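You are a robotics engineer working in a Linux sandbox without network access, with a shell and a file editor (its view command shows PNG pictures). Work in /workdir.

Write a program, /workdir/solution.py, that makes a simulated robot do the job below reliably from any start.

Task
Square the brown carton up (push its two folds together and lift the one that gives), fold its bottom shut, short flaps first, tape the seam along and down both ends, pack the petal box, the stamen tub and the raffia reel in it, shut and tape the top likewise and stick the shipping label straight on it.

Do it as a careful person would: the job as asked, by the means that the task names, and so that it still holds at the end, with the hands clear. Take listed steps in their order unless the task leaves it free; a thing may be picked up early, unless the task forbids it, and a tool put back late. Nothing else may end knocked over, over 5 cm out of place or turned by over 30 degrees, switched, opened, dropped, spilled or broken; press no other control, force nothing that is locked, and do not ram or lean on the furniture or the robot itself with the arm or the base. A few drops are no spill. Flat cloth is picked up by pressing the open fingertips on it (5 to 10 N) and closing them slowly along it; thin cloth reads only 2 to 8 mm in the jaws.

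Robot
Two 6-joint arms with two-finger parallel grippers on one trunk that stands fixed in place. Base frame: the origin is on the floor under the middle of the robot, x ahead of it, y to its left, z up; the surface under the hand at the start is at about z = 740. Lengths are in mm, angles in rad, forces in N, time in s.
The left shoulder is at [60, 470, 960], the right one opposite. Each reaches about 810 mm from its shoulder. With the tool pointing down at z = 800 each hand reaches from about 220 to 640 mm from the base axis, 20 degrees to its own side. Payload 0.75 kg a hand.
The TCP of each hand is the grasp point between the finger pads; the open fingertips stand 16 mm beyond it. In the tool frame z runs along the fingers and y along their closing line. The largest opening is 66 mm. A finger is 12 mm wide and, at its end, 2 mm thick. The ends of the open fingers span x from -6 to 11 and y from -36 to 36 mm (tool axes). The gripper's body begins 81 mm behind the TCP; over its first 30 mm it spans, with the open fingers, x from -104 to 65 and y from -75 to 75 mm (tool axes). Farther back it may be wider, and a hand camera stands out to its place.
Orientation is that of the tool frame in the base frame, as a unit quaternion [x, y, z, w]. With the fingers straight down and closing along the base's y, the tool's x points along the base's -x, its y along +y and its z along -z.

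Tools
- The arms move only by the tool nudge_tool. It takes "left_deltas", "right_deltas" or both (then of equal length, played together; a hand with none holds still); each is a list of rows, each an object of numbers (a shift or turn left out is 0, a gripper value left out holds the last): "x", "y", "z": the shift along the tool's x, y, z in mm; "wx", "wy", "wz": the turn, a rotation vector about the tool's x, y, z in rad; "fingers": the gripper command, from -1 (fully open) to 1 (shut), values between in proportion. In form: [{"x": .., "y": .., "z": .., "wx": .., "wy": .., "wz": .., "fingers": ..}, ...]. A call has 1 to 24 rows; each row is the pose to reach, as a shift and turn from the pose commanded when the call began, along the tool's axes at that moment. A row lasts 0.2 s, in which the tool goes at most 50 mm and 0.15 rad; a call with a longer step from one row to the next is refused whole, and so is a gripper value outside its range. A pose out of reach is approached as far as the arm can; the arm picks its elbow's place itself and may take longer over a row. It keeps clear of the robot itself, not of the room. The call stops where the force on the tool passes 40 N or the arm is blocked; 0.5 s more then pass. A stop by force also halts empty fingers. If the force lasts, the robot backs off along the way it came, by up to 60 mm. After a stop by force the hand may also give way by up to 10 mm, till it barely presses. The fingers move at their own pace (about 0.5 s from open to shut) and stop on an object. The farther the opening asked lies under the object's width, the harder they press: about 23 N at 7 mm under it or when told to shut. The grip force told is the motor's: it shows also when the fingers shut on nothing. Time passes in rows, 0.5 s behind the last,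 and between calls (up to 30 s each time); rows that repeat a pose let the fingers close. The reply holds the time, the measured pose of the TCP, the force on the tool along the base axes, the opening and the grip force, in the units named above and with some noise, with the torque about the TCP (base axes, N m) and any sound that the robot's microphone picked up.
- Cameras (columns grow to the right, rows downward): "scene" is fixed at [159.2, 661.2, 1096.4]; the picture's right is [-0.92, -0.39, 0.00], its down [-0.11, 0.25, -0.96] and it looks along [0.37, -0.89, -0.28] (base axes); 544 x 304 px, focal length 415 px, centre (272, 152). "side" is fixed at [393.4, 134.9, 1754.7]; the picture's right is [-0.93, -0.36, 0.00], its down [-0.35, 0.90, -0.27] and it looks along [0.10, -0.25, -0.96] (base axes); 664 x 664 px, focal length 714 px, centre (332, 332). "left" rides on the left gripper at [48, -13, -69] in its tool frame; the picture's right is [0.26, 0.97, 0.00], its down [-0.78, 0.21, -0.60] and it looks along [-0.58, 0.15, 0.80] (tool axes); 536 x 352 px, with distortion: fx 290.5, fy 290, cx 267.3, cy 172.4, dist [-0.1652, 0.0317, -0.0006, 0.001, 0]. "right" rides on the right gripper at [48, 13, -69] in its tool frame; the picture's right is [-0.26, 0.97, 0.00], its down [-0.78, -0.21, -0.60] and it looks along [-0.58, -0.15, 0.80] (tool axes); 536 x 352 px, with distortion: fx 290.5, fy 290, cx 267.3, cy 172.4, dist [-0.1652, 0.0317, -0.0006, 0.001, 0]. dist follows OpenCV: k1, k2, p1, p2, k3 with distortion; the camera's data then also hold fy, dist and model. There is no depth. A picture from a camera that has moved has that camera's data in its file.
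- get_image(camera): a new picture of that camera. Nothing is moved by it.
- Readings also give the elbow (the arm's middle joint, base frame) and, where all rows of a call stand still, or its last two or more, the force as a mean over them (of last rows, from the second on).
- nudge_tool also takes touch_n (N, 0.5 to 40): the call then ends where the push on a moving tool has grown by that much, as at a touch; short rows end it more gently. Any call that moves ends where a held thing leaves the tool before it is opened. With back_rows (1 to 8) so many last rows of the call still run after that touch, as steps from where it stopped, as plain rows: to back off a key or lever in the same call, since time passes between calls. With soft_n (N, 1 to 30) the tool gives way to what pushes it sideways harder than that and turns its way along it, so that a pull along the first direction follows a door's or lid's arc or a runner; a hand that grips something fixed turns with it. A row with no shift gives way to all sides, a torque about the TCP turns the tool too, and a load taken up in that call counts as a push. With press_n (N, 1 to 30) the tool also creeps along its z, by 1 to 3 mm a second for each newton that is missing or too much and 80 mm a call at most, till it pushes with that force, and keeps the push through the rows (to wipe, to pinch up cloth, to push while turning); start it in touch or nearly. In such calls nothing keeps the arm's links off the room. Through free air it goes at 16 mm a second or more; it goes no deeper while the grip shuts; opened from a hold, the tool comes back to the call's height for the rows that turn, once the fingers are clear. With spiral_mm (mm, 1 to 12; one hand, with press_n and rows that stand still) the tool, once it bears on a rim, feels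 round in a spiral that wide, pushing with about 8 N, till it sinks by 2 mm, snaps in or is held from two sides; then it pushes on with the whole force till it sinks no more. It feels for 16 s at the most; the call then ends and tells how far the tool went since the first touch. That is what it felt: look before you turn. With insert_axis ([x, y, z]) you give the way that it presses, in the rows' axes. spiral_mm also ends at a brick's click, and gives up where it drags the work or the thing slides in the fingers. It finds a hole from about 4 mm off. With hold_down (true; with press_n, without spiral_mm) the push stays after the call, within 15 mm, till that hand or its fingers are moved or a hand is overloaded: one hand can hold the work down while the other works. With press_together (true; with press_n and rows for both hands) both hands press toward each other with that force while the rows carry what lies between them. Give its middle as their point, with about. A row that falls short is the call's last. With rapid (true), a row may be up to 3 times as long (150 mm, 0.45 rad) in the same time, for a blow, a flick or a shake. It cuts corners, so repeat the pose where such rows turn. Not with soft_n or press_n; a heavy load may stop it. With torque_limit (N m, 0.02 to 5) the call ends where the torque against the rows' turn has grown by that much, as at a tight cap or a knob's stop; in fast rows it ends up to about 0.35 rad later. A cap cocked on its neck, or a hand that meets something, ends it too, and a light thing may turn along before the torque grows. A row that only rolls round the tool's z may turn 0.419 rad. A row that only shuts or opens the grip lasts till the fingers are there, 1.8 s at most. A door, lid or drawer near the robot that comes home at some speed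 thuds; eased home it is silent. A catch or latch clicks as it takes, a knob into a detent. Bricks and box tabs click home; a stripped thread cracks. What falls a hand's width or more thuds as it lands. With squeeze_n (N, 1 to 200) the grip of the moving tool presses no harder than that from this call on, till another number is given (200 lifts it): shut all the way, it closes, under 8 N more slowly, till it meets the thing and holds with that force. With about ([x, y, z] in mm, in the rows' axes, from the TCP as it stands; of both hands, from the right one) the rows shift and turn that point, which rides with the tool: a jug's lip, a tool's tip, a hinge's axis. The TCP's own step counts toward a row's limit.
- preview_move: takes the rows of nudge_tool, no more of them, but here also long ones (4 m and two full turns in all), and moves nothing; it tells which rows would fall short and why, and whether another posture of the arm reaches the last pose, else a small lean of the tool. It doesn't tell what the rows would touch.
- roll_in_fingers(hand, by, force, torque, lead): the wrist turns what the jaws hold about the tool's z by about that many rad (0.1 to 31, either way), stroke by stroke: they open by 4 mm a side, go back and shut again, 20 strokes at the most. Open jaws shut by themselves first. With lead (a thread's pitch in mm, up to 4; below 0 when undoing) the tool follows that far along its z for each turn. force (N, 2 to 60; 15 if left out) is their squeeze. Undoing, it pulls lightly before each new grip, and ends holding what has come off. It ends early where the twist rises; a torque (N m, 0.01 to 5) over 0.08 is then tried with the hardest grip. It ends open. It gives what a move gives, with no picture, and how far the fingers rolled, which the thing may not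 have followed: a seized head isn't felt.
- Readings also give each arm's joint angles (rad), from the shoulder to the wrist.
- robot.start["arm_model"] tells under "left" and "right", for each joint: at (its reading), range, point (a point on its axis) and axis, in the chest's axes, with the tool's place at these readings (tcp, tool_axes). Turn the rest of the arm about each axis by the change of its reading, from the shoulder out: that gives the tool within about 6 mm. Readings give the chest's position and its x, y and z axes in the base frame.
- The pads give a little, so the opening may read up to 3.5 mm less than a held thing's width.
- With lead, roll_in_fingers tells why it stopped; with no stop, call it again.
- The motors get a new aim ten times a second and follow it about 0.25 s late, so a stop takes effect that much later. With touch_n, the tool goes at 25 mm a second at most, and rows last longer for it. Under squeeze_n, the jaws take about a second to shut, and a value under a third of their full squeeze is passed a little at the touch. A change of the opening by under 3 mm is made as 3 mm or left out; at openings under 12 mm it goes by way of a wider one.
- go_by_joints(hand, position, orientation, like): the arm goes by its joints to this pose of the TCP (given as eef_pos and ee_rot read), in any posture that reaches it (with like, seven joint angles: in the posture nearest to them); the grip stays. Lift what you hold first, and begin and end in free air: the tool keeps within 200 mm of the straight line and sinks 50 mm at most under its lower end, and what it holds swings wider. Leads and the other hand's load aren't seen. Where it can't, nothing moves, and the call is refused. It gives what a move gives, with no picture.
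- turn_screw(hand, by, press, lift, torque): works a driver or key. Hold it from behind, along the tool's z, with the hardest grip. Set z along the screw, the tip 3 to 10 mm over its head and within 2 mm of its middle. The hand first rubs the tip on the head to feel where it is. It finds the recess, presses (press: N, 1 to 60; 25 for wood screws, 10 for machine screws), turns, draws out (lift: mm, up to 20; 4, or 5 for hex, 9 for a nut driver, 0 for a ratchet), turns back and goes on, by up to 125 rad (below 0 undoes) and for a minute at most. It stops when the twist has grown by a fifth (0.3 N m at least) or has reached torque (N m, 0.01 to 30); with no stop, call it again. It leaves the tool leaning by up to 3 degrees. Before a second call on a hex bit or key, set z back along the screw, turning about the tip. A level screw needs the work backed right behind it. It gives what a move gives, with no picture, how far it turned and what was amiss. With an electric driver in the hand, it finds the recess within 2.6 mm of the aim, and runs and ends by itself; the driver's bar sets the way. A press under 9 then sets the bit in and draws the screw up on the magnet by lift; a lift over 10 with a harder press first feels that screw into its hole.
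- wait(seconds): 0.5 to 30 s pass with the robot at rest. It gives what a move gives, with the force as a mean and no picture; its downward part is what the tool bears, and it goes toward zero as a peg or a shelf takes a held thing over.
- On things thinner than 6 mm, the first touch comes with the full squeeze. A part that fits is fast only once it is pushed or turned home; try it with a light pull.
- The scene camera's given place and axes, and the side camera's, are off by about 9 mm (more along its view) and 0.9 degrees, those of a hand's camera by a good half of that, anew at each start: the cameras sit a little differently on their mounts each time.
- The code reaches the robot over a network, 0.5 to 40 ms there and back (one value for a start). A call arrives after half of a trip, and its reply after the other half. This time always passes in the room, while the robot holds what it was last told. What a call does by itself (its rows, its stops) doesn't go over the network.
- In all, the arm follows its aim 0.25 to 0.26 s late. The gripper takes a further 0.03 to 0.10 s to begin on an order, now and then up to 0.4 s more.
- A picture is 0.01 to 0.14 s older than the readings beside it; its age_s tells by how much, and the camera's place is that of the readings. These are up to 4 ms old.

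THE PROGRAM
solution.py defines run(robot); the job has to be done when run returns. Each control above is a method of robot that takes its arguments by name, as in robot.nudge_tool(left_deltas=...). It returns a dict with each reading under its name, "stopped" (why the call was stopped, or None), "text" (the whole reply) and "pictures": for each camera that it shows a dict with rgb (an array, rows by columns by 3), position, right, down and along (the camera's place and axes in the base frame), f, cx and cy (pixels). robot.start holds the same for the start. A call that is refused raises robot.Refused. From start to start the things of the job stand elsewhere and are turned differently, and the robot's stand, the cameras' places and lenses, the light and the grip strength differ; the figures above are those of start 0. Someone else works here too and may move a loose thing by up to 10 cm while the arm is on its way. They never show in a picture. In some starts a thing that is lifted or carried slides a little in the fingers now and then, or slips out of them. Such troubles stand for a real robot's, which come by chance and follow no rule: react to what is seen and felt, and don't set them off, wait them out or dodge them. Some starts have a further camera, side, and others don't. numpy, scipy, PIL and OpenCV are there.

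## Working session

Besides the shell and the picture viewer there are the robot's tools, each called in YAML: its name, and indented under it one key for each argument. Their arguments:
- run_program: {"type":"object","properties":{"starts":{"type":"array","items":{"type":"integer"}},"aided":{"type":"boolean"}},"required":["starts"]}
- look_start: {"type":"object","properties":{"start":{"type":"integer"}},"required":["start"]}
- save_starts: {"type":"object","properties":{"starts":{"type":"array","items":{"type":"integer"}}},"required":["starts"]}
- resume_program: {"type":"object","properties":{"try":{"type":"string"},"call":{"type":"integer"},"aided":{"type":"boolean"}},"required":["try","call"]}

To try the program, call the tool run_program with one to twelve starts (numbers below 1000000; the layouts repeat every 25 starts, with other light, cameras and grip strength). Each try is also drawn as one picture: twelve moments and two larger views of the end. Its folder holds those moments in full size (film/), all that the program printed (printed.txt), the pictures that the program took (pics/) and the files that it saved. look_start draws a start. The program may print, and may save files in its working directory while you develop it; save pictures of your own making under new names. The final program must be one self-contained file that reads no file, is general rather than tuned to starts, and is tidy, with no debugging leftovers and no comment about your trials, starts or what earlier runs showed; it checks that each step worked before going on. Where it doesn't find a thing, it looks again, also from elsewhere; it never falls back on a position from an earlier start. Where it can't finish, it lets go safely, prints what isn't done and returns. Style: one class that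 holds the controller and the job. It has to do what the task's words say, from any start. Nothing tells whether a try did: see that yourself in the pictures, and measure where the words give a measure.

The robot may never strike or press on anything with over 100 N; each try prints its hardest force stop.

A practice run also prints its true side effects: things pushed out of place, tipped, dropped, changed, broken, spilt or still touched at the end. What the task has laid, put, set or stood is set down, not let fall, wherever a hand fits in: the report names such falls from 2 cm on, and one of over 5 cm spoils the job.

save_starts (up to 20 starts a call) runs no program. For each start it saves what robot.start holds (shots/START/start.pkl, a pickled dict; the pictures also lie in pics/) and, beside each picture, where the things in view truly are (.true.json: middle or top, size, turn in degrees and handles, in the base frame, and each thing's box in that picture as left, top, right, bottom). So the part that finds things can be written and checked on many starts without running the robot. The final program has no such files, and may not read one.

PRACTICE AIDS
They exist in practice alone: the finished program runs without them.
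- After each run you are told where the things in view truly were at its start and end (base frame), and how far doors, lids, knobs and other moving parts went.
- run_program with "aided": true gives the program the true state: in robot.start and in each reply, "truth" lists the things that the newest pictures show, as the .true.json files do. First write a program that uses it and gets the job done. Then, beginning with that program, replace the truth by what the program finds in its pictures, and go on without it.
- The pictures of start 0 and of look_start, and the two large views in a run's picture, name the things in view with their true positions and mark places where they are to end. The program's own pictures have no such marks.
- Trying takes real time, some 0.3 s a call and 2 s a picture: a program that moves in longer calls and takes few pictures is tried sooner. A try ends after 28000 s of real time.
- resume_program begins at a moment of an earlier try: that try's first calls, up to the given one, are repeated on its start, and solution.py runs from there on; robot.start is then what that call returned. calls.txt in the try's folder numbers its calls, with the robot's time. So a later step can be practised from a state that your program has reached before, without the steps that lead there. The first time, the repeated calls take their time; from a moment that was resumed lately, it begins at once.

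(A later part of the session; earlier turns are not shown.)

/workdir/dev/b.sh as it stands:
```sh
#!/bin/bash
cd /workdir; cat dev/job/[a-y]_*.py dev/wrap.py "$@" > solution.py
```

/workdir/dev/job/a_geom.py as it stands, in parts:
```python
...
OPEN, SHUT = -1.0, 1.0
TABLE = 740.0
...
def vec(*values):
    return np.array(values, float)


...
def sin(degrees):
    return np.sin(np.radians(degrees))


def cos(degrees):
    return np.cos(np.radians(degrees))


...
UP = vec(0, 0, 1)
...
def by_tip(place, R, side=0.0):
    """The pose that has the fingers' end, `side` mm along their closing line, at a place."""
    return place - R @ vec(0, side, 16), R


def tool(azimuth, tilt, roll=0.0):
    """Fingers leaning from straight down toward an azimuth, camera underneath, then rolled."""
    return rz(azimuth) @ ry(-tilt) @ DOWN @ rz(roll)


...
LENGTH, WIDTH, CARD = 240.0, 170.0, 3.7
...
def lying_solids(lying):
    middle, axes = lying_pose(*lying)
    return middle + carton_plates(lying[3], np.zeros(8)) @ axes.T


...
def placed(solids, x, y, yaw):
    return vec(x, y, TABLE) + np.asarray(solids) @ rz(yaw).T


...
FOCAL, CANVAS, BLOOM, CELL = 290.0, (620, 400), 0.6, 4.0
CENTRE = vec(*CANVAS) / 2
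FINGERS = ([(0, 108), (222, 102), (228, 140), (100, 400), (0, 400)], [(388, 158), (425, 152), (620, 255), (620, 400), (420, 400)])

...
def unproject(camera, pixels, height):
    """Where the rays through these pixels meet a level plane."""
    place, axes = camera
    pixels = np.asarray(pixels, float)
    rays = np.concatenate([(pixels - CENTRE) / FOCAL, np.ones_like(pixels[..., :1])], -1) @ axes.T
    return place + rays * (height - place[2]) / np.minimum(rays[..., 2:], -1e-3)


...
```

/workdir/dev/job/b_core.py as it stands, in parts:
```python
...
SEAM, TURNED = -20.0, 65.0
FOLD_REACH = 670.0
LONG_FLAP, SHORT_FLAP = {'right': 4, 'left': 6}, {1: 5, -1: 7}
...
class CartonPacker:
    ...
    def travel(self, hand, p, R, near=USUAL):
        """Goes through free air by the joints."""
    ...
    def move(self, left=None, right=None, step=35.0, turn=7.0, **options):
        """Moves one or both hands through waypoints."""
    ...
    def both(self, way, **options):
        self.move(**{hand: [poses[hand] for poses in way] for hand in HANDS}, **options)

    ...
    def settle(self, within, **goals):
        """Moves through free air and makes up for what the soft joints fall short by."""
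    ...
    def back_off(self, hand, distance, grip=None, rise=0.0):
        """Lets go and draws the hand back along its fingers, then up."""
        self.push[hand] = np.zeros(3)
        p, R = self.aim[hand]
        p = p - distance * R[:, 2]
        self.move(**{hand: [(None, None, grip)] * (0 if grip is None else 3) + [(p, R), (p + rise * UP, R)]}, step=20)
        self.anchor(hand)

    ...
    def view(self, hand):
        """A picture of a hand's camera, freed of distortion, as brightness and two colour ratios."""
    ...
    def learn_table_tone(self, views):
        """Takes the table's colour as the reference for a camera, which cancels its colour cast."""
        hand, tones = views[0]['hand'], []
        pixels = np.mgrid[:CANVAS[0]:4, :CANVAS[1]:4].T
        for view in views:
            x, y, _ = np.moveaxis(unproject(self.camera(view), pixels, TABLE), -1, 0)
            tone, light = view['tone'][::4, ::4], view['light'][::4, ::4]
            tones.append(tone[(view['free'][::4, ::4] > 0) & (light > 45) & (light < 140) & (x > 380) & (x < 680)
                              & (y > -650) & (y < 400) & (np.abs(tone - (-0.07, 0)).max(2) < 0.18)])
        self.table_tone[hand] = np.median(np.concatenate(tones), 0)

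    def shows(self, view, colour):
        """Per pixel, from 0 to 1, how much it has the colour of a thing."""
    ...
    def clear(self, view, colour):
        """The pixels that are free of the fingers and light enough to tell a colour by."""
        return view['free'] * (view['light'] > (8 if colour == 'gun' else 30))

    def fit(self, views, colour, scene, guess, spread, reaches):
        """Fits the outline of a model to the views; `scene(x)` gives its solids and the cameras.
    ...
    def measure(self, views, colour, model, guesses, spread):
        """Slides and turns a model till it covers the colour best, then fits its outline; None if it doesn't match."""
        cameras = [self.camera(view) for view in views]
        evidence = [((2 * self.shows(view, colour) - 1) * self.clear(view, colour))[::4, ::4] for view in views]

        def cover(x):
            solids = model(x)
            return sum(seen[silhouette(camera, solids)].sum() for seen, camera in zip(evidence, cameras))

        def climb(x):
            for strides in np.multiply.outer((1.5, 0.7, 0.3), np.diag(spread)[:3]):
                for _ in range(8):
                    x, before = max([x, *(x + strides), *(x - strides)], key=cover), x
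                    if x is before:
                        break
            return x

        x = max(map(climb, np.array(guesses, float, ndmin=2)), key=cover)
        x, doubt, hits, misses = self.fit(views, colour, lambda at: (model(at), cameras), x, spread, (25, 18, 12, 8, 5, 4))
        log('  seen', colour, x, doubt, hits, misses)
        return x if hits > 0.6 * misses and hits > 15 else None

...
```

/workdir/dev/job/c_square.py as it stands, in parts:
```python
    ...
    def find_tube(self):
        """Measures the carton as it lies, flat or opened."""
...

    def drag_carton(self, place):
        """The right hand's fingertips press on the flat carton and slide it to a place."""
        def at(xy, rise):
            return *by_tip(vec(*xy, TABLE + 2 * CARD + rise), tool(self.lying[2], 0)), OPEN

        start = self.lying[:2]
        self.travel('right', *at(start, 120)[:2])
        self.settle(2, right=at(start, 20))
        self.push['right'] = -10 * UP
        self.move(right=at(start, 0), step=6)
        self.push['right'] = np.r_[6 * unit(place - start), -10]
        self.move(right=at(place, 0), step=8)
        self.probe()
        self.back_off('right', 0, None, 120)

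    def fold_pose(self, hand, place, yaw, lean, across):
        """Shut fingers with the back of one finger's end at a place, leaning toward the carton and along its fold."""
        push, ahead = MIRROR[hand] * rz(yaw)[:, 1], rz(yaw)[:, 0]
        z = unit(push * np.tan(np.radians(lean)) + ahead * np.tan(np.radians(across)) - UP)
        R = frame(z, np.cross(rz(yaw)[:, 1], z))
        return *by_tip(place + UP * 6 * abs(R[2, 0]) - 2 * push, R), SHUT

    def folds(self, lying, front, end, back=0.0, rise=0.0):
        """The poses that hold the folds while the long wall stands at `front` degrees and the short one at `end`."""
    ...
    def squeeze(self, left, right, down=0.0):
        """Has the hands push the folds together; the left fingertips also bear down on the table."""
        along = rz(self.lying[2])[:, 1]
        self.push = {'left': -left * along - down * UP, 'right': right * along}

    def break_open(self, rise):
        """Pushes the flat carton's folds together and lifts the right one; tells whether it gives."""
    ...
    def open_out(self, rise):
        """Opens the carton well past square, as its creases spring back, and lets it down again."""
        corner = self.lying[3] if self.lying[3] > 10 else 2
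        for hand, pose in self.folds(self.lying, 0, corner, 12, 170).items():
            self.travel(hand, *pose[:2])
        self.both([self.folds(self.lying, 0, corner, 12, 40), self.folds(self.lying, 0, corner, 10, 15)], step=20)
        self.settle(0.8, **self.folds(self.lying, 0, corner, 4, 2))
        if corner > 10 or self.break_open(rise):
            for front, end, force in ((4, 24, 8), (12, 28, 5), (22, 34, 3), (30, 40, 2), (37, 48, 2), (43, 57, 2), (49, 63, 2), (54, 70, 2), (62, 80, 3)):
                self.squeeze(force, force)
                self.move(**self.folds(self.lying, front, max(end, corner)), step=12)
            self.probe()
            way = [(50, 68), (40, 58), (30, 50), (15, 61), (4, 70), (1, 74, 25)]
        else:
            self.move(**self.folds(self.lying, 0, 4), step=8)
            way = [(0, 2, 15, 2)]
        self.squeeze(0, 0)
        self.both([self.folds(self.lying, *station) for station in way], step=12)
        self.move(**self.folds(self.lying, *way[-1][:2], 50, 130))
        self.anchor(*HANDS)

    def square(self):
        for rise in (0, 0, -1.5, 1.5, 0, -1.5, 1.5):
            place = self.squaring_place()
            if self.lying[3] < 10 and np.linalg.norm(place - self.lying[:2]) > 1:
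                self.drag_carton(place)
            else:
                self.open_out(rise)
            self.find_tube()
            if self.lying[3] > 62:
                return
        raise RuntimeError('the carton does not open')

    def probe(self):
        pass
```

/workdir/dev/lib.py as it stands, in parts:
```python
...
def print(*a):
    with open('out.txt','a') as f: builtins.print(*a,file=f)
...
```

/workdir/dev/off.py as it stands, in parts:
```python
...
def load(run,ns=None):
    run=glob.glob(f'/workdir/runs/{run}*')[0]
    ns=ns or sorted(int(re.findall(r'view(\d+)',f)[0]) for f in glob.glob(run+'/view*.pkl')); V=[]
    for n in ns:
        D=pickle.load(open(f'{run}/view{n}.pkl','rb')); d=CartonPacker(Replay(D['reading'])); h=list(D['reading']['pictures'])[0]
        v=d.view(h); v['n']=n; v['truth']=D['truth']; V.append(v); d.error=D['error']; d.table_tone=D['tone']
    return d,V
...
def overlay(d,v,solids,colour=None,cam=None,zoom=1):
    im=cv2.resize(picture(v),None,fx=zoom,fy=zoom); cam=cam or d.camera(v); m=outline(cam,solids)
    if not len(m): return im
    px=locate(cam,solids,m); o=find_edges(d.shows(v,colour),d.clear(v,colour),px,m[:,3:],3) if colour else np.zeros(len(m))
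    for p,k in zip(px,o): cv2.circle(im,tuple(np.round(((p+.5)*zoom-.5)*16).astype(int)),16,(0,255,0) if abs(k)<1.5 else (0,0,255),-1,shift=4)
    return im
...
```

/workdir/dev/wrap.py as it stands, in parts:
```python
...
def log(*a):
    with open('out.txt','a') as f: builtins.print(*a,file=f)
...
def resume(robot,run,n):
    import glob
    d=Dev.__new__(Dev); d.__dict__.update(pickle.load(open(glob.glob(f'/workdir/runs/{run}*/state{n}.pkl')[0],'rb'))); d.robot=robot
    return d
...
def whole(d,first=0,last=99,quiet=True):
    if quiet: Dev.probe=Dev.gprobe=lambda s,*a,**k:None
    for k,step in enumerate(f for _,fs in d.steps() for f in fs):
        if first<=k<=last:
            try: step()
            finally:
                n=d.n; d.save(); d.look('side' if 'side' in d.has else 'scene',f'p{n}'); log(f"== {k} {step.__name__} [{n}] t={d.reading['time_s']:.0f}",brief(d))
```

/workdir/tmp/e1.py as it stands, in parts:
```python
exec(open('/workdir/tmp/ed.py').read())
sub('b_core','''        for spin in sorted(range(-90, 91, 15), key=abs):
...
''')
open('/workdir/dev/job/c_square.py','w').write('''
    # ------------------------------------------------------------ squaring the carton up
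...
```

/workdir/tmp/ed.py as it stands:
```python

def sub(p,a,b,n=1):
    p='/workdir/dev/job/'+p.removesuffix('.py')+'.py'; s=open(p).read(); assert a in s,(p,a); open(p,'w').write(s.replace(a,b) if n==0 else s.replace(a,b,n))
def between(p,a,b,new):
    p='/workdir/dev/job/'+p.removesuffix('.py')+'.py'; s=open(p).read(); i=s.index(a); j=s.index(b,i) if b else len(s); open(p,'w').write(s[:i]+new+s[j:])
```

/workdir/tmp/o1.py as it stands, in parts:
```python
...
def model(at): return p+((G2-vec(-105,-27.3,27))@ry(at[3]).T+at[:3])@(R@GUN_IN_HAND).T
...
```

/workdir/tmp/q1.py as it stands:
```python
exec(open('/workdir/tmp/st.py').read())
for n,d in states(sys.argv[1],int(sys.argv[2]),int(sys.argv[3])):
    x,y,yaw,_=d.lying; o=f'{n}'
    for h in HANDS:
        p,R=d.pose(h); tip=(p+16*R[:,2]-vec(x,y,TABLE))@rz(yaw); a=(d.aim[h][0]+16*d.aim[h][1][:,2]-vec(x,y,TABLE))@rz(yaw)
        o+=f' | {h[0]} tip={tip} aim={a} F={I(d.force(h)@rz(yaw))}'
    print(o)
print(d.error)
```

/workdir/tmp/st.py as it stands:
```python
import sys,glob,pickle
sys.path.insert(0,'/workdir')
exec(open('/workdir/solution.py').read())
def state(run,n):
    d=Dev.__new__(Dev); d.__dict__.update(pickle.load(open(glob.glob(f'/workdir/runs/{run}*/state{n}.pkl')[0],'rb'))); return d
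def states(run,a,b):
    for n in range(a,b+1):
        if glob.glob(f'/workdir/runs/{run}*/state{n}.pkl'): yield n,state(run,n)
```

```bash
cd /workdir; cat > dev/l.sh <<'E'
#!/bin/bash
# log of all starts of the last run (or run $1), without the vision lines unless ALL=1
cd /workdir; n=${1:-$(ls runs | sort | tail -1 | cut -d_ -f1)}
for r in $(ls -dtr runs/${n}_*); do echo "--- $r"; if [ -n "$ALL" ]; then cat $r/out.txt; else grep -v '^  s\(pot\|een\)\|^  lags\|^  pinch\|== [012] \|heard: \(rip\|snap\)' $r/out.txt | sed 's/ | .*//'; fi | cut -c1-200; done
E
bash dev/l.sh
```

```text
--- runs/112_start16
calibrated [ 399.3 -207.4   30.5    2. ] 1880 172
 pick left raffia reel [388.2  -0.5   7.5] 1 -35.1019103529845 15
[408.9 408.6 408.3 408.5 408.5 408.9 408.  407.5 407.3 407.3 408.  400.3]
== 3 square [150] t=159 w 69 B -0 0 0 -0 T 0 0 0 -0 (401,-207,742 -59 0)
== 4 stand_up [167] t=186 w 75 B 0 -0 0 -0 T ? 0 0 1 (343,-136,878 -116 90)
--- runs/112_start5
calibrated [ 429.  -281.    26.8    2. ] 1472 332
 pick left petal box [370.7  83.1 -75. ] 1 -74.9685893587981 15
[410.1 410.  410.1 409.4 409.4 408.9 408.5 407.4 406.5 405.9 403.3 400.7]
== 3 square [160] t=174 w 66 B 0 0 0 -0 T 0 0 0 -0 (414,-216,742 -65 0)
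== 4 stand_up [176] t=201 w 75 B 0 -1 0 -0 T ? 0 -0 1 (341,-138,879 -115 90)
--- runs/112_start0
calibrated [ 510.  -192.7  -12.2    2. ] 1756 245
 pick left raffia reel [528.3 111.5   2. ] 0.79 2.562894702672793 15
 pick left petal box [448.  123.3 -87.1] 0.93 -87.06944758944961 15
[412.4 411.2 411.1 410.8 410.6 409.6 409.7 408.7 407.2 406.4 404.7 402.9]
== 3 square [193] t=209 w 68 B 0 0 0 -0 T ? 0 0 -0 (479,-131,742 -102 0)
== 4 stand_up [213] t=235 w 68 B ? 0 0 -0 T 1 0 0 -0 (479,-131,742 -102 0)
--- runs/112_start1
calibrated [ 388.5 -126.5   17.     2. ] 1931 249
[409.9 409.1 409.  408.6 408.9 408.3 407.8 408.  406.7 406.1 403.4 401. ]
  TEXT 212 ['stopped in row 3 (left hand): the force on the tool passed its limit at 40 N (the readings are from after the stop); the commanded pose is now the mea']
[212] l p=343,190,780 e=0,0,0 F=0,0,7 r p=398,-226,792 e=0,0,0 F=-1,-1,-1 
== 3 square [212] t=253 w 11 B 0 0 -0 ? T 0 0 0 -0 
TRACE RuntimeError('an arm was stopped on its way') 
   square: self.open_out(rise) 
   open_out: self.settle(0.8, **self.folds(self.lying, 0, corner, 4, 2)) 
   settle: self.move(**goals, step=10) 
   check_stop: raise RuntimeError('an arm was stopped on its way')
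```

View /workdir/runs/112_start1/film.png

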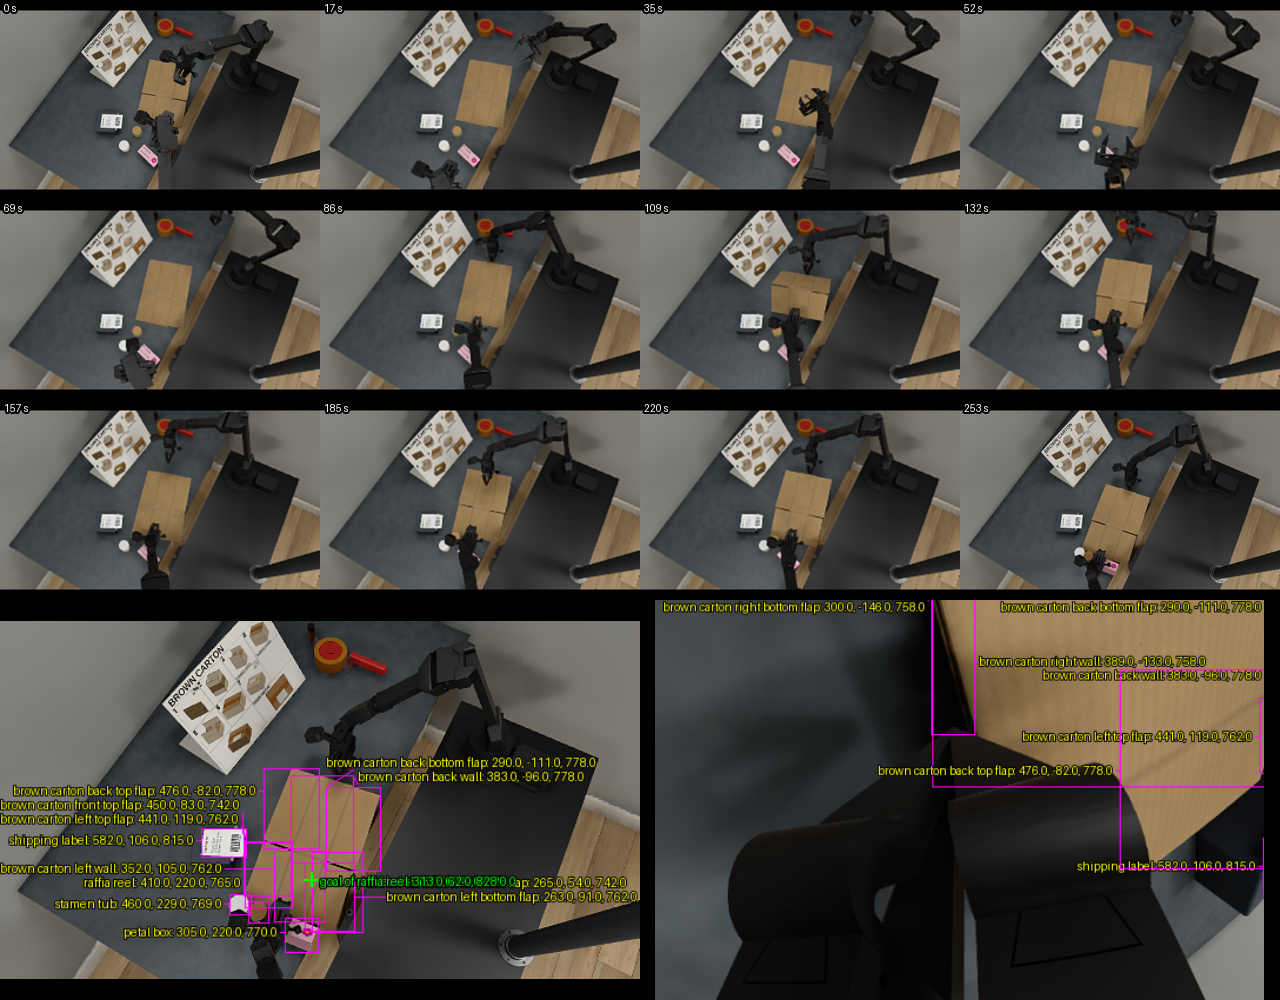

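```bash
cd /workdir; cat runs/112_start1/out.txt | tail -22 | cut -c1-200; python3 tmp/q1.py 112_start1 99 135 | cut -c1-200; tail -8 runs/112_start0/out.txt | cut -c1-200
```

```text
  seen white [579.5 105.7  25.1] [0.3 0.3 0.5] 103 3
  spot raffia reel [434.  84.   0.] 0.72
  seen card [436.2  84.5   7.5] [0.5 0.5 5. ] 93 8
  spot stamen tub [454. 188.   0.] 0.85
  seen white [456.6 186.2  11.2] [0.4 0.3 4.8] 75 40
  spot petal box [318. 168. -20.] 0.79
  seen pink [316.6 169.8 -15.1] [0.5 0.3 0.4] 118 9
== 1 survey [79] t=78 w 2 B ? 0 0 -0 T 0 ? 0 ? (392,-128,742 -73 0) | reel 439,83,765 -80 | tub 459,186,769 -103 | box 318,168,760 165 | label 582,106,815 -65
== 2 clear_goods [81] t=79 w  B ? 0 ? -0 T ? ? ? ? (392,-128,742 -73 0) | reel 439,83,765 -80 | tub 459,186,769 -103 | box 318,168,760 165 | label 582,106,815 -65
[409.9 409.1 409.  408.6 408.9 408.3 407.8 408.  406.7 406.1 403.4 401. ]
  seen card [ 391.7 -122.1   17.2   51.5] [0.3 0.4 0.2 0.3] 147 46
  seen card [365.3 -48.   15.2  12.5] [0.5 0.3 0.2 0.3] 151 37
  seen card [365.1 -47.1  15.2  12.4] [0.4 0.4 0.2 0.3] 164 47
  seen card [354.2  69.6   8.5  11.2] [0.5 0.3 0.2 0.3] 146 31
  TEXT 212 ['stopped in row 3 (left hand): the force on the tool passed its limit at 40 N (the readings are from after the stop); the commanded pose is now the mea']
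[212] l p=343,190,780 e=0,0,0 F=0,0,7 r p=398,-226,792 e=0,0,0 F=-1,-1,-1 
== 3 square [212] t=253 w 11 B 0 0 -0 ? T 0 0 0 -0  | reel 410,220,765 -53 | tub 460,229,769 -102 | box 305,220,770 -174 tilt 32 | label 582,106,815 -65 | gun 591,-623,769 0
TRACE RuntimeError('an arm was stopped on its way') 
   square: self.open_out(rise) 
   open_out: self.settle(0.8, **self.folds(self.lying, 0, corner, 4, 2)) 
   settle: self.move(**goals, step=10) 
   check_stop: raise RuntimeError('an arm was stopped on its way')
99 | l tip=[ -0.6 121.9   0. ] aim=[ -0.  122.    2.7] F=2,22,11 | r tip=[  -1.6 -285.1   28.3] aim=[   0.  -290.9   26.1] F=1,-25,-2
100 | l tip=[ -0.9 121.    0.5] aim=[ -0.  122.    2.7] F=2,21,5 | r tip=[  -0.8 -283.8   38.7] aim=[  -0.  -289.6   34.5] F=-1,-24,1
101 | l tip=[ -0.6 121.   -0. ] aim=[ -0.  122.    2.7] F=4,17,5 | r tip=[   0.2 -282.2   48.6] aim=[  -0.  -287.8   42.9] F=0,-24,1
102 | l tip=[ -1.1 120.9   0.4] aim=[ -0.  122.    2.7] F=3,16,4 | r tip=[  -0.4 -278.3   58.5] aim=[  -0.  -284.8   53.9] F=-2,-20,1
103 | l tip=[ -0.5 120.8   0.8] aim=[ -0.  122.    2.7] F=3,11,0 | r tip=[   0.9 -274.2   69.8] aim=[  -0.  -281.    64.7] F=0,-17,1
104 | l tip=[ -0.1 123.9  11.1] aim=[ -0.  122.3  18.2] F=2,-4,-7 | r tip=[   0.2 -273.3   72. ] aim=[  -0.  -278.2   69.5] F=-1,-4,-4
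105 | l tip=[  2.4 127.   40.6] aim=[ -0.  122.8  49. ] F=3,-3,-6 | r tip=[   0.1 -270.8   78. ] aim=[  -0.  -268.6   79. ] F=5,-7,-5
106 | l tip=[  2.2 127.2  79.5] aim=[ -0.  123.4  86.6] F=3,-5,-5 | r tip=[  -0.3 -250.5   91.5] aim=[  -0.  -247.5   92.7] F=6,-5,-4
107 | l tip=[  3.  126.8 109.5] aim=[ -0.  123.9 116.7] F=2,-5,-5 | r tip=[  -0.8 -226.9  105.2] aim=[   0.  -222.5  105.5] F=7,-6,-4
108 | l tip=[  3.4 125.2 136.3] aim=[ -0.  124.2 141.1] F=-1,3,-4 | r tip=[   0.2 -195.3  123.6] aim=[  -0.  -190.2  122.3] F=7,-6,0
109 | l tip=[  3.5 125.6 156.3] aim=[ -0.  124.5 160.4] F=0,3,-5 | r tip=[   0.4 -157.4  142. ] aim=[  -0.  -153.2  138.6] F=8,-6,1
110 | l tip=[  4.4 124.4 175.1] aim=[ -0.  124.8 177.8] F=0,3,-4 | r tip=[   1.3 -123.9  152.1] aim=[  -0.  -119.9  147.5] F=4,-6,2
111 | l tip=[  3.6 125.6 185.3] aim=[ -0.  125.  190.9] F=0,2,-5 | r tip=[  4.6 -86.5 162.6] aim=[  0.  -84.7 155.7] F=1,-4,2
112 | l tip=[  5.5 127.5 204.1] aim=[ -0.  125.3 208.6] F=0,9,-5 | r tip=[  6.7 -41.  169.1] aim=[  0.  -27.8 163.4] F=-8,-16,6
113 | l tip=[ -3.  124.3  10.3] aim=[  0.  126.    4.7] F=1,10,3 | r tip=[   0.2 -296.1   14.5] aim=[   0.  -296.    10.9] F=1,-2,2
114 | l tip=[  1.2 149.7   3.1] aim=[ -0.  147.1   6.6] F=2,-7,-5 | r tip=[   2.1 -200.4  161.8] aim=[  -0.  -197.4  159.4] F=-3,2,-2
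115 | l tip=[ -0.2 174.7 131.3] aim=[ -0.  172.1 136.6] F=2,-6,-4 | r tip=[   0.  -224.8  290.4] aim=[   0.  -222.4  289.4] F=1,0,-4
116 | l tip=[  1.  176.5 131.4] aim=[ -0.2 174.7 131.3] F=2,-6,-3 | r tip=[   0.4 -225.   291.8] aim=[   0.  -224.8  290.4] F=0,1,-3
117 | l tip=[-28.5 176.4 321.2] aim=[-27.9 177.2 323.2] F=0,0,-4 | r tip=[   0.7 -225.1  292.7] aim=[   0.  -224.8  290.4] F=2,0,-2
118 | l tip=[ -1.  126.2   0.1] aim=[  0.  124.    2.7] F=1,14,9 | r tip=[   0.2 -292.7    8.4] aim=[   0.  -294.     8.9] F=4,-4,0
119 | l tip=[-28.5 176.2 321.9] aim=[-27.9 177.2 323.2] F=0,0,-4 | r tip=[   0.7 -225.1  292.7] aim=[   0.  -224.8  290.4] F=1,-1,-2
120 | l tip=[-29.4 175.8 323.1] aim=[-27.9 177.2 323.2] F=0,-1,-3 | r tip=[   0.4 -225.9  292.7] aim=[   0.  -224.8  290.4] F=2,0,-1
121 | l tip=[-29.3 175.6 323.5] aim=[-27.9 177.2 323.2] F=0,-1,-3 | r tip=[-111.5  -79.4  370.3] aim=[-111.3  -80.5  371. ] F=1,0,-4
122 | l tip=[ -0.7 124.1   0.7] aim=[  0.  122.    2.7] F=0,32,9 | r tip=[   1.4 -284.3    6.1] aim=[   0.  -292.     8.9] F=7,-24,0
123 | l tip=[-29.5 176.2 324.3] aim=[-27.9 177.2 323.2] F=0,-3,-1 | r tip=[-111.   -79.8  370.9] aim=[-111.3  -80.5  371. ] F=1,0,-3
124 | l tip=[  0.7 133.7 175.5] aim=[ -0.  134.  172.7] F=0,-1,2 | r tip=[-116.   -82.9  372.2] aim=[-116.   -83.4  371. ] F=1,0,-4
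125 | l tip=[  1.8 134.3 174.9] aim=[ -0.  134.  172.7] F=1,-1,3 | r tip=[  -1.7 -242.6  302. ] aim=[  -0.  -242.6  301.2] F=0,0,2
126 | l tip=[  3.6 132.3  22. ] aim=[ -0.  132.   17.7] F=-1,6,4 | r tip=[  -0.6 -240.5  148.7] aim=[  -0.  -240.6  146.2] F=2,-1,2
127 | l tip=[  0.8 125.4   8.5] aim=[  0.  126.    4.7] F=-2,5,4 | r tip=[  -0.3 -234.1  134.8] aim=[  -0.  -234.6  133.2] F=1,0,4
128 | l tip=[  0.7 125.5   4.6] aim=[  0.  126.    4.7] F=-1,5,4 | r tip=[  -0.8 -234.1  131.3] aim=[  -0.  -234.6  133.2] F=1,0,3
129 | l tip=[ -0.8 125.7   4.2] aim=[  0.  126.    4.7] F=-2,5,2 | r tip=[   1.  -233.9  131.7] aim=[  -0.  -234.6  133.2] F=5,-2,0
130 | l tip=[ -0.4 123.8   5.9] aim=[ -0.  126.    4.7] F=0,-3,0 | r tip=[  -2.2 -235.   131.5] aim=[  -0.  -234.6  133.2] F=-2,0,-5
131 | l tip=[  0.  130.2   1.1] aim=[ -0.  126.    4.7] F=2,-3,-1 | r tip=[   0.9 -235.4  134.2] aim=[  -0.  -234.6  133.2] F=0,-1,-4
132 | l tip=[ -3.2 123.7  15.4] aim=[ -0.  122.3  18.2] F=0,1,-3 | r tip=[   0.4 -220.4  132.9] aim=[   0.  -230.1  130.8] F=5,-2,0
133 | l tip=[ -1.7 123.9  44.1] aim=[ -0.  122.8  49. ] F=2,-6,-6 | r tip=[   1.2 -219.1  134.1] aim=[   0.  -225.4  130. ] F=-1,0,2
134 | l tip=[ -1.2 126.9  79.7] aim=[ -0.  123.4  86.6] F=2,-6,-5 | r tip=[   0.4 -210.6  132.9] aim=[  -0.  -213.2  129.1] F=2,-1,3
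135 | l tip=[  0.4 126.3 112.2] aim=[ -0.  123.9 116.7] F=0,0,-4 | r tip=[   0.3 -197.5  131.6] aim=[   0.  -198.5  129.1] F=8,-2,-3
{'left': array([ 0. ,  0. ,  0. , -0. , -0. ,  0. , -2.5, -0.9,  1.3,  3. , -6.3, -2.1, -0. ,  0. ,  0. ]), 'right': array([-0. , -0. ,  0. ,  0. ,  0. , -0. ,  2.7,  0.8,  2. ,  3.5,  0.2, -8. , -0. 
  seen pink [400.6 166.6 -90.3] [0.4 0.4 0.5] 95 0
== 2 clear_goods [137] t=142 w 2 B 0 0 0 -0 T ? ? ? ? (514,-193,742 -102 0) | reel 568,208,765 -142 | tub 497,229,769 -86 | box 408,166,760 -90 | label 615,104,815 -88
  seen card [ 467.2 -135.7  -10.9    1.8] [0.6 0.6 0.2 0.4] 136 38
[412.4 411.2 411.1 410.8 410.6 409.6 409.7 408.7 407.2 406.4 404.7 402.9]
  seen card [ 417.7 -115.8  -12.7   66.7] [1.3 0.7 0.4 0.3] 74 95
== 3 square [193] t=209 w 68 B 0 0 0 -0 T ? 0 0 -0 (479,-131,742 -102 0) | reel 568,208,765 -142 | tub 497,229,769 -86 | box 408,166,760 -90 | label 615,104,815 -88
  lags [-0.2 -1.3 -0.9 -0.7 -0.8 -1.1 -1.  -0.6 -1.7 -1.6]
== 4 stand_up [213] t=235 w 68 B ? 0 0 -0 T 1 0 0 -0 (479,-131,742 -102 0) | reel 568,208,765 -142 | tub 497,229,769 -86 | box 408,166,760 -90 | label 615,104,815 -88
```

```bash
cd /workdir; ls runs/112_start0/view* | tr '\n' ' '; cat > tmp/q3.py <<'E'
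exec(open('/workdir/dev/off.py').read())
ims=[]
for run,ns,ly in (('112_start0',[189,193],(417.7,-115.8,-12.7,66.7)),('112_start1',[119,123],(391.7,-122.1,17.2,51.5))):
    ns=sorted(int(re.findall(r'view(\d+)',f)[0]) for f in glob.glob(f'/workdir/runs/{run}/view*.pkl')); print(ns)
    ns=[n for n in ns if (185<n<=193 if run[-1]=='0' else 115<n<124)]
    d,V=load(run,ns)
    for v in V: ims.append(overlay(d,v,lying_solids(ly),'card'))
cv2.imwrite('tmp/a.png',np.vstack([np.hstack(ims[:2]),np.hstack(ims[2:4])]))
E
python3 tmp/q3.py
```

```text
runs/112_start0/view105.pkl runs/112_start0/view108.pkl runs/112_start0/view11.pkl runs/112_start0/view114.pkl runs/112_start0/view133.pkl runs/112_start0/view136.pkl runs/112_start0/view14.pkl runs/112_start0/view149.pkl runs/112_start0/view152.pkl runs/112_start0/view17.pkl runs/112_start0/view189.pkl runs/112_start0/view193.pkl runs/112_start0/view20.pkl runs/112_start0/view23.pkl runs/112_start0/view26.pkl runs/112_start0/view29.pkl runs/112_start0/view3.pkl runs/112_start0/view33.pkl runs/112_start0/view36.pkl runs/112_start0/view39.pkl runs/112_start0/view42.pkl runs/112_start0/view45.pkl runs/112_start0/view48.pkl runs/112_start0/view5.pkl runs/112_start0/view51.pkl runs/112_start0/view54.pkl runs/112_start0/view59.pkl runs/112_start0/view62.pkl runs/112_start0/view65.pkl runs/112_start0/view69.pkl runs/112_start0/view72.pkl runs/112_start0/view75.pkl runs/112_start0/view78.pkl runs/112_start0/view8.pkl runs/112_start0/view85.pkl [3, 5, 8, 11, 14, 17, 20, 23, 26, 29, 33, 36, 39, 42, 45, 48, 51, 54, 59, 62, 65, 69, 72, 75, 78, 85, 105, 108, 114, 133, 136, 149, 152, 189, 193]
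[3, 5, 8, 11, 14, 17, 20, 23, 26, 29, 33, 36, 39, 42, 45, 48, 51, 54, 59, 62, 65, 69, 72, 75, 78, 119, 123, 147, 151, 175, 179, 203, 207]
```

View /workdir/tmp/a.png

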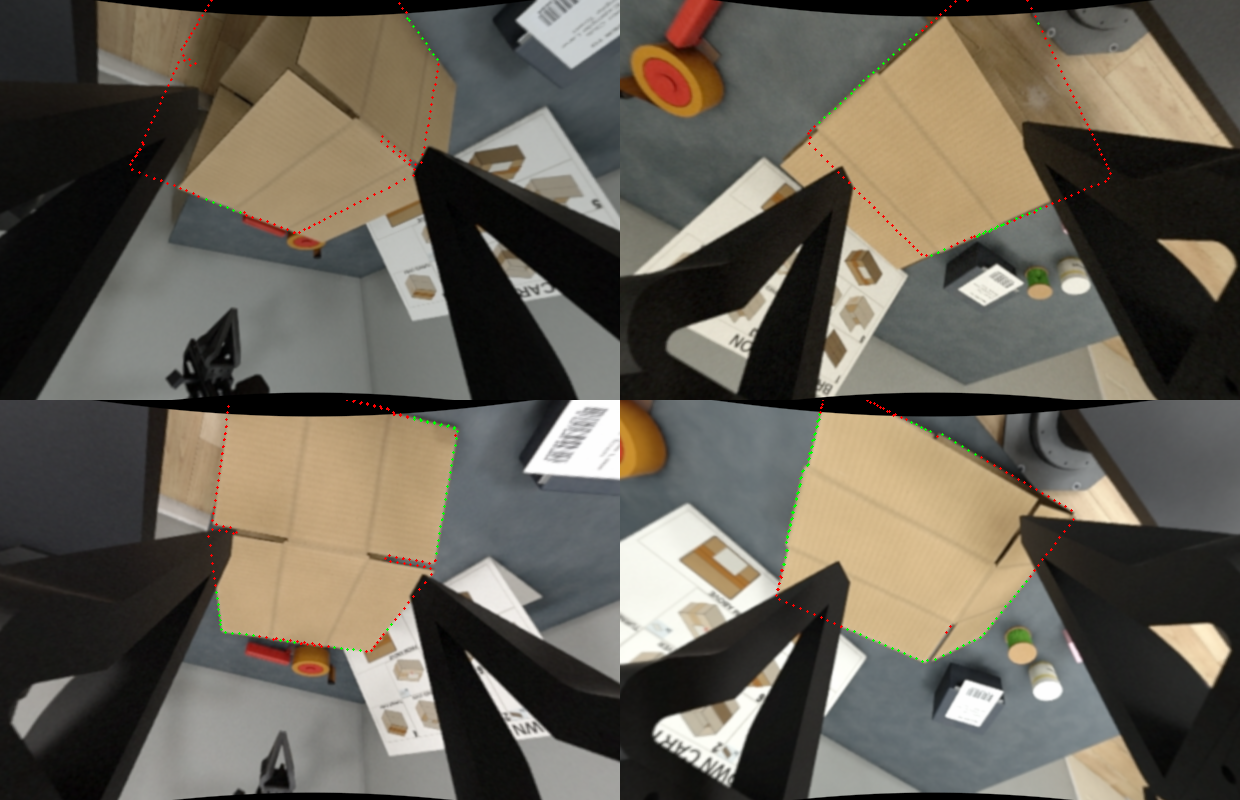

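```bash
cd /workdir; cat > tmp/e2.py <<'E'
exec(open('/workdir/tmp/ed.py').read())
between('b_core','''        evidence = [((2 * self.shows(view, colour) - 1)''','''        def cover(x):''','''        evidence = [((2 * self.shows(view, colour) - 1) * self.clear(view, colour))[::4, ::4] for view in views]
        for seen, camera in zip(evidence, cameras):
            floor = unproject(camera, GRID, TABLE)[..., 0] < self.middle[0] - TABLE_EDGE
            seen[floor] = np.minimum(seen[floor], 0)

''')
between('b_core','''        x = max(map(climb,''','''        log('  seen',''','''        guesses = np.array(guesses, float, ndmin=2)
        fits = [self.fit(views, colour, lambda at: (model(at), cameras), x, spread, (25, 18, 12, 8, 5, 4))
                for x in (max(map(climb, guesses), key=cover), max(guesses, key=cover))]
        x, doubt, hits, misses = max(fits, key=lambda fit: fit[2] - fit[3] / 2)
''')
sub('b_core','''        pixels = np.mgrid[:CANVAS[0]:4, :CANVAS[1]:4].T
''','')
sub('b_core','unproject(self.camera(view), pixels, TABLE), -1, 0)','unproject(self.camera(view), GRID, TABLE), -1, 0)')
sub('a_geom','CENTRE = vec(*CANVAS) / 2\n','CENTRE, GRID = vec(*CANVAS) / 2, np.mgrid[:CANVAS[0]:4, :CANVAS[1]:4].T\n')
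sub('b_core','FOLD_REACH = 670.0','FOLD_REACH, TABLE_EDGE = 670.0, 150.0')
sub('c_square','''        self.both([self.folds(self.lying, *station) for station in way], step=12)
''','''        for station in way:
            self.move(**self.folds(self.lying, *station), step=12)
            self.probe()
''')
E
python3 tmp/e2.py; cat > dev/a2.py <<'E'
def main(robot):
    d=resume(robot,'112_start1',81); d.open_out(0); d.find_tube()
E
bash dev/b.sh dev/a2.py
```

```text
(no output)
```

resume_program:
  try: "112_start1"
  call: 81
  aided: true

```text
start 1: the program ran to its end; ended at 132 s after 52 calls; force stops 0; side effects: none; picture: runs/113_start1/film.png
truly, at the start (base frame, mm): brown carton middle [392.0, -128.0, 742.0], turned -73.0 degrees; petal box middle [318.0, 168.0, 760.0], turned 165.0 degrees; brown carton inside top [349.0, -141.0, 828.0], turned -73.0 degrees; stamen tub middle [459.0, 186.0, 769.0], turned -103.0 degrees; raffia reel middle [439.0, 83.0, 765.0], turned -80.0 degrees; shipping label middle [582.0, 106.0, 815.0], turned -65.0 degrees; brown carton left bottom flap middle [295.0, -121.0, 749.0], turned to 0.0 degrees (shut 90.0, open 0.0); brown carton front bottom flap middle [302.0, -156.0, 742.0], turned to 0.0 degrees (shut 90.0, open 0.0); brown carton left wall middle [381.0, -94.0, 749.0], turned to 2.0 degrees (shut 90.0, open 0.0); brown carton back bottom flap middle [352.0, -318.0, 752.0], turned to 0.0 degrees (shut 90.0, open 0.0); brown carton back wall middle [442.0, -290.0, 752.0], turned to 178.0 degrees (shut 90.0, open 0.0); brown carton left top flap middle [467.0, -68.0, 749.0], turned to 0.0 degrees (shut 90.0, open 0.0); brown carton front top flap middle [481.0, -100.0, 742.0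], turned to 0.0 degrees (shut 90.0, open 0.0); brown carton back top flap middle [531.0, -263.0, 752.0], turned to 0.0 degrees (shut 90.0, open 0.0)
truly, at the end (base frame, mm): brown carton middle [394.0, -123.0, 742.0], turned -73.0 degrees; petal box middle [318.0, 168.0, 760.0], turned 165.0 degrees; stamen tub middle [459.0, 186.0, 769.0], turned -103.0 degrees; raffia reel middle [439.0, 83.0, 765.0], turned -80.0 degrees; shipping label middle [582.0, 106.0, 815.0], turned -65.0 degrees; brown carton back bottom flap middle [323.0, -213.0, 902.0], turned to 0.0 degrees (shut 90.0, open 0.0); brown carton back wall middle [413.0, -185.0, 902.0], turned to 112.6 degrees (shut 90.0, open 0.0); brown carton left wall middle [367.0, -38.0, 823.0], turned to 67.4 degrees (shut 90.0, open 0.0); brown carton left bottom flap middle [281.0, -64.0, 823.0], turned to 0.0 degrees (shut 90.0, open 0.0); brown carton left top flap middle [453.0, -11.0, 823.0], turned to 0.0 degrees (shut 90.0, open 0.0); brown carton back top flap middle [503.0, -157.0, 902.0], turned to 0.0 degrees (shut 90.0, open 0.0); brown carton right bottom flap middle [353.0, -297.0, 821.0], turned to -0.0 degrees (shut 90.0, open 0.0); brown carton right wall middle [439.0, -270.0, 821.0], turned to 67.4 degrees (shut 90.0, open 0.0); brown carton right top flap middle [525.0, -244.0, 821.0], turned to -0.0 degrees (shut 90.0, open 0.0); brown carton front bottom flap middle [304.0, -151.0, 742.0], turned to 0.0 degrees (shut 90.0, open 0.0); brown carton front top flap middle [483.0, -95.0, 742.0], turned to 0.0 degrees (shut 90.0, open 0.0)
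truly, parts that move: brown carton left bottom flap turns from 90 (shut) to 0 (open) degrees: 0 at the start, 0 to 0 on the way, 0 at the end; brown carton front bottom flap turns from 90 (shut) to 0 (open) degrees: 0 at the start, 0 to 0 on the way, 0 at the end; brown carton left wall turns from 90 (shut) to 0 (open) degrees: 2 at the start, 2 to 135 on the way, 67.4 at the end; brown carton back bottom flap turns from 90 (shut) to 0 (open) degrees: 0 at the start, 0 to 0 on the way, 0 at the end; brown carton back wall turns from 90 (shut) to 0 (open) degrees: 178 at the start, 45 to 178 on the way, 112.6 at the end; brown carton left top flap turns from 90 (shut) to 0 (open) degrees: 0 at the start, 0 to 0 on the way, 0 at the end; brown carton front top flap turns from 90 (shut) to 0 (open) degrees: 0 at the start, 0 to 0 on the way, 0 at the end; brown carton back top flap turns from 90 (shut) to 0 (open) degrees: 0 at the start, 0 to 0 on the way, 0 at the end
```

```bash
cd /workdir; ALL=1 bash dev/l.sh
```

```text
--- runs/113_start1
[409.2 409.1 409.1 408.8 408.4 408.2 407.8 408.1 407.5 405.4 403.6 402. ]
[112] l p=354,7,961 e=5,4,0 F=-2,8,-2 r p=408,-171,920 e=9,-9,4 F=-3,-15,3 w 135 B 0 0 0 -0 T 0 0 0 -0 (378,-61,845 -73 60)
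[114] l p=355,6,939 e=6,4,5 F=0,2,7 r p=422,-236,906 e=0,-2,0 F=5,1,0 w 113 B 0 0 0 -0 T 0 0 0 -0 (381,-78,834 -74 51)
[116] l p=354,5,907 e=4,3,3 F=0,0,3 r p=436,-290,893 e=-1,-2,-1 F=-6,-2,0 w 93 B 0 0 0 -0 T 0 0 0 -0 (384,-94,818 -74 40)
[118] l p=354,5,872 e=4,3,3 F=1,-2,2 r p=452,-329,882 e=2,-1,3 F=-7,0,0 w 75 B 0 0 0 -0 T 0 0 0 -0 (389,-106,800 -73 29)
[120] l p=354,5,816 e=4,4,3 F=1,1,3 r p=452,-328,898 e=2,-2,0 F=0,-1,-3 w 71 B 0 0 0 -0 T 0 0 0 -0 (393,-118,772 -73 15)
[122] l p=352,4,771 e=2,4,0 F=-4,8,4 r p=447,-312,912 e=2,-2,4 F=1,-2,0 w 69 B ? 0 0 -0 T 0 0 0 -0 (394,-123,750 -73 4)
[124] l p=344,26,757 e=2,3,-2 F=4,-5,-6 r p=451,-325,918 e=3,-1,5 F=-4,1,-2 w 67 B 0 0 0 -0 T 0 0 0 -0 (394,-123,742 -73 0)
  seen card [ 390.6 -121.8   16.9   67.6] [0.4 0.6 0.2 0.3] 124 42
```

```bash
cd /workdir; cat > tmp/e2.py <<'E'
exec(open('/workdir/tmp/ed.py').read())
between('c_square','''        corner = self.lying[3] if''','''        self.move(**self.folds(self.lying, *way[-1][:2], 50, 130))''','''        flat = self.lying[3] < 7
        corner = 2 if flat else self.lying[3]
        for hand, pose in self.folds(self.lying, 0, corner, 12, 170).items():
            self.travel(hand, *pose[:2])
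        self.both([self.folds(self.lying, 0, corner, 12, 40), self.folds(self.lying, 0, corner, 10, 15)], step=20)
        self.settle(0.8, **self.folds(self.lying, 0, corner, 4, 2))
        if not flat:
            self.squeeze(0, 8, 6)
            self.both([self.folds(self.lying, 0, corner + more, 0, -3) for more in (0, 5, 10, 15)], step=5)
        if not flat or self.break_open(rise):
            for front, end, force in ((4, 24, 8), (12, 28, 5), (22, 34, 3), (30, 40, 2), (37, 48, 2), (43, 57, 2), (49, 63, 2), (54, 70, 2), (61, 78, 3)):
                self.squeeze(force, force)
                self.move(**self.folds(self.lying, front, max(end, corner + 15)), step=12)
            self.probe()
            way = [(50, 68, -3, -3), (40, 58, -4, -5), (28, 56, -5, -6), (15, 65, -5, -6), (4, 73, -4, -4), (1, 74, 25)]
        else:
            self.move(**self.folds(self.lying, 0, 4), step=8)
            way = [(0, 2, 15, 2)]
        self.squeeze(0, 0)
        for station in way:
            self.move(**self.folds(self.lying, *station), step=12)
            self.probe()
''')
sub('c_square','self.lying[3] < 10 and np','self.lying[3] < 15 and np')
E
python3 tmp/e2.py; cat > dev/a2.py <<'E'
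def main(robot):
    d=resume(robot,'112_start1',123); d.lying=vec(391.7,-122.1,17.2,51.5); d.open_out(0); d.find_tube(); whole(d,4,6)
E
bash dev/b.sh dev/a2.py
```

```text
(no output)
```

resume_program:
  try: "112_start1"
  call: 123
  aided: true

```text
start 1: the program ran to its end; ended at 179 s after 44 calls; force stops 0; side effects: none; picture: runs/114_start1/film.png
truly, at the start (base frame, mm): brown carton middle [392.0, -128.0, 742.0], turned -73.0 degrees; petal box middle [318.0, 168.0, 760.0], turned 165.0 degrees; brown carton inside top [349.0, -141.0, 828.0], turned -73.0 degrees; stamen tub middle [459.0, 186.0, 769.0], turned -103.0 degrees; raffia reel middle [439.0, 83.0, 765.0], turned -80.0 degrees; shipping label middle [582.0, 106.0, 815.0], turned -65.0 degrees; brown carton left bottom flap middle [295.0, -121.0, 749.0], turned to 0.0 degrees (shut 90.0, open 0.0); brown carton front bottom flap middle [302.0, -156.0, 742.0], turned to 0.0 degrees (shut 90.0, open 0.0); brown carton left wall middle [381.0, -94.0, 749.0], turned to 2.0 degrees (shut 90.0, open 0.0); brown carton back bottom flap middle [352.0, -318.0, 752.0], turned to 0.0 degrees (shut 90.0, open 0.0); brown carton back wall middle [442.0, -290.0, 752.0], turned to 178.0 degrees (shut 90.0, open 0.0); brown carton left top flap middle [467.0, -68.0, 749.0], turned to 0.0 degrees (shut 90.0, open 0.0); brown carton front top flap middle [481.0, -100.0, 742.0], turned to 0.0 degrees (shut 90.0, open 0.0); brown carton back top flap middle [531.0, -263.0, 752.0], turned to 0.0 degrees (shut 90.0, open 0.0)
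truly, at the end (base frame, mm): petal box middle [318.0, 168.0, 760.0], turned 165.0 degrees; brown carton inside top [329.0, -64.0, 828.0], turned -76.0 degrees; stamen tub middle [459.0, 186.0, 769.0], turned -103.0 degrees; raffia reel middle [433.0, 108.0, 765.0], turned -83.0 degrees; shipping label middle [582.0, 106.0, 815.0], turned -65.0 degrees; brown carton back bottom flap middle [321.0, -238.0, 779.0], turned to 0.0 degrees (shut 90.0, open 0.0); brown carton right bottom flap middle [334.0, -273.0, 759.0], turned to -0.0 degrees (shut 90.0, open 0.0); brown carton back wall middle [412.0, -215.0, 779.0], turned to 168.6 degrees (shut 90.0, open 0.0); brown carton front bottom flap middle [281.0, -76.0, 742.0], turned to 0.1 degrees (shut 90.0, open 0.0); brown carton left bottom flap middle [276.0, -39.0, 762.0], turned to -0.0 degrees (shut 90.0, open 0.0); brown carton back top flap middle [503.0, -192.0, 779.0], turned to 0.0 degrees (shut 90.0, open 0.0); brown carton right top flap middle [509.0, -229.0, 759.0], turned to -0.0 degrees (shut 90.0, open 0.0); brown carton left wall middle [363.0, -17.0, 762.0], turned to 11.4 degrees (shut 90.0, open 0.0); brown carton front top flap middle [463.0, -30.0, 742.0], turned to 0.0 degrees (shut 90.0, open 0.0); brown carton left top flap middle [450.0, 5.0, 762.0], turned to 0.3 degrees (shut 90.0, open 0.0)
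truly, parts that move: brown carton left bottom flap turns from 90 (shut) to 0 (open) degrees: 0 at the start, 0 to 0 on the way, -0 at the end; brown carton front bottom flap turns from 90 (shut) to 0 (open) degrees: 0 at the start, 0 to 0.1 on the way, 0.1 at the end; brown carton left wall turns from 90 (shut) to 0 (open) degrees: 2 at the start, 2 to 135 on the way, 11.4 at the end; brown carton back bottom flap turns from 90 (shut) to 0 (open) degrees: 0 at the start, 0 to 0 on the way, 0 at the end; brown carton back wall turns from 90 (shut) to 0 (open) degrees: 178 at the start, 45 to 178 on the way, 168.6 at the end; brown carton left top flap turns from 90 (shut) to 0 (open) degrees: 0 at the start, 0 to 0.8 on the way, 0.3 at the end; brown carton front top flap turns from 90 (shut) to 0 (open) degrees: 0 at the start, 0 to 0.1 on the way, 0 at the end; brown carton back top flap turns from 90 (shut) to 0 (open) degrees: 0 at the start, 0 to 0 on the way, 0 at the end
```

```bash
cd /workdir; ALL=1 bash dev/l.sh
```

```text
--- runs/114_start1
[142] l p=353,6,956 e=2,0,-4 F=0,0,-4 r p=405,-166,919 e=-1,1,3 F=-3,-4,0 w 103 B 0 0 0 -0 T 0 0 1 -0 (379,-77,742 -74 0)
[144] l p=354,4,931 e=1,0,1 F=2,-1,2 r p=426,-227,907 e=2,-1,3 F=0,1,1 w 80 B 0 0 0 -0 T 0 0 1 -0 (379,-77,742 -74 0)
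[146] l p=357,-5,922 e=4,-7,23 F=2,-6,14 r p=440,-279,891 e=0,0,2 F=0,0,2 w 73 B 0 0 0 -0 T ? 0 1 -0 (379,-77,742 -74 0)
[148] l p=360,-18,914 e=7,-19,58 F=2,-10,27 r p=451,-311,887 e=1,-2,3 F=-6,-1,0 w 67 B 0 0 0 -0 T ? 0 1 -0 (379,-77,742 -74 0)
[150] l p=353,-1,809 e=-1,-1,2 F=2,0,3 r p=451,-308,898 e=2,-2,1 F=0,0,-4 w 43 B 0 0 -0 -0 T 0 0 1 -0 (379,-76,742 -74 0)
[152] l p=353,-1,769 e=-1,-1,2 F=-4,4,6 r p=446,-295,908 e=1,-1,0 F=1,0,-3 w 10 B 0 0 -0 -0 T 0 0 0 -0 (379,-75,742 -74 0)
[154] l p=346,26,762 e=1,-2,3 F=4,-8,-2 r p=455,-321,917 e=3,-2,4 F=-6,0,-2 w 2 B 0 0 -0 -0 T 0 0 0 -0 (372,-54,742 -76 0)
  seen card [368.3 -52.4  13.8  11.7] [0.4 0.3 0.2 0.3] 155 35
  TEXT 166 ["right hand out of reach, approached as far as the arm can: row 7 (row 7: the arm would meet the robot's body; short by 11.0 mm and 0.0 rad)"]
[166] l p=300,331,1110 e=0,1,0 F=5,-3,3 r p=248,-253,864 e=0,0,0 F=-1,2,4 
== 4 stand_up [166] t=179 w 11 B 0 0 -0 ? T 0 0 0 -0  | reel 433,108,765 -83 | tub 459,186,769 -103 | box 318,168,760 165 | label 582,106,815 -65
TRACE RuntimeError('an arm was stopped on its way') 
   whole: try: step() 
   stand_up: self.settle(2, right=way[1]) 
   settle: self.move(**goals, step=10) 
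   check_stop: raise RuntimeError('an arm was stopped on its way')
```

```bash
cd /workdir; cat > tmp/e2.py <<'E'
exec(open('/workdir/tmp/ed.py').read())
between('c_square','''    def drag_carton(''','''    def fold_pose(''','''    def drag_carton(self, place):
        """The right hand's fingertips press the lying carton flat and slide it to a place."""
        def at(xy, corner, rise=0.0):
            spot = placed([0, 90 - WIDTH * cos(corner), WIDTH * sin(corner) + 2 * CARD + rise], *xy, self.lying[2])
            return *by_tip(spot, tool(self.lying[2], 0)), OPEN

        start, corner = self.lying[:2], self.lying[3]
        self.travel('right', *at(start, corner, 120)[:2])
        self.settle(2, right=at(start, corner, 20))
        self.move(right=[at(start, share * corner, 2) for share in np.linspace(1, 0, 6)], step=10)
        self.push['right'] = -10 * UP
        self.move(right=at(start, 0))
        self.push['right'] = np.r_[(place - start) * 6 / max(np.linalg.norm(place - start), 15), -10]
        self.move(right=at(place, 0), step=8)
        self.probe()
        self.back_off('right', 0, None, 120)

''')
sub('c_square','if self.lying[3] < 15 and np.linalg.norm(place - self.lying[:2]) > 1:','if self.lying[3] > 20 or np.linalg.norm(place - self.lying[:2]) > 1:')
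sub('c_square','for rise in (0, 0, -1.5, 1.5, 0, -1.5, 1.5):','for rise in (0, 0, 0, -1.5, 1.5, 0, -1.5, 1.5):')
E
python3 tmp/e2.py; cat > dev/a2.py <<'E'
def main(robot):
    d=resume(robot,'112_start1',123); d.lying=vec(391.7,-122.1,17.2,51.5); whole(d,3,6)
E
bash dev/b.sh dev/a2.py
```

```text
(no output)
```

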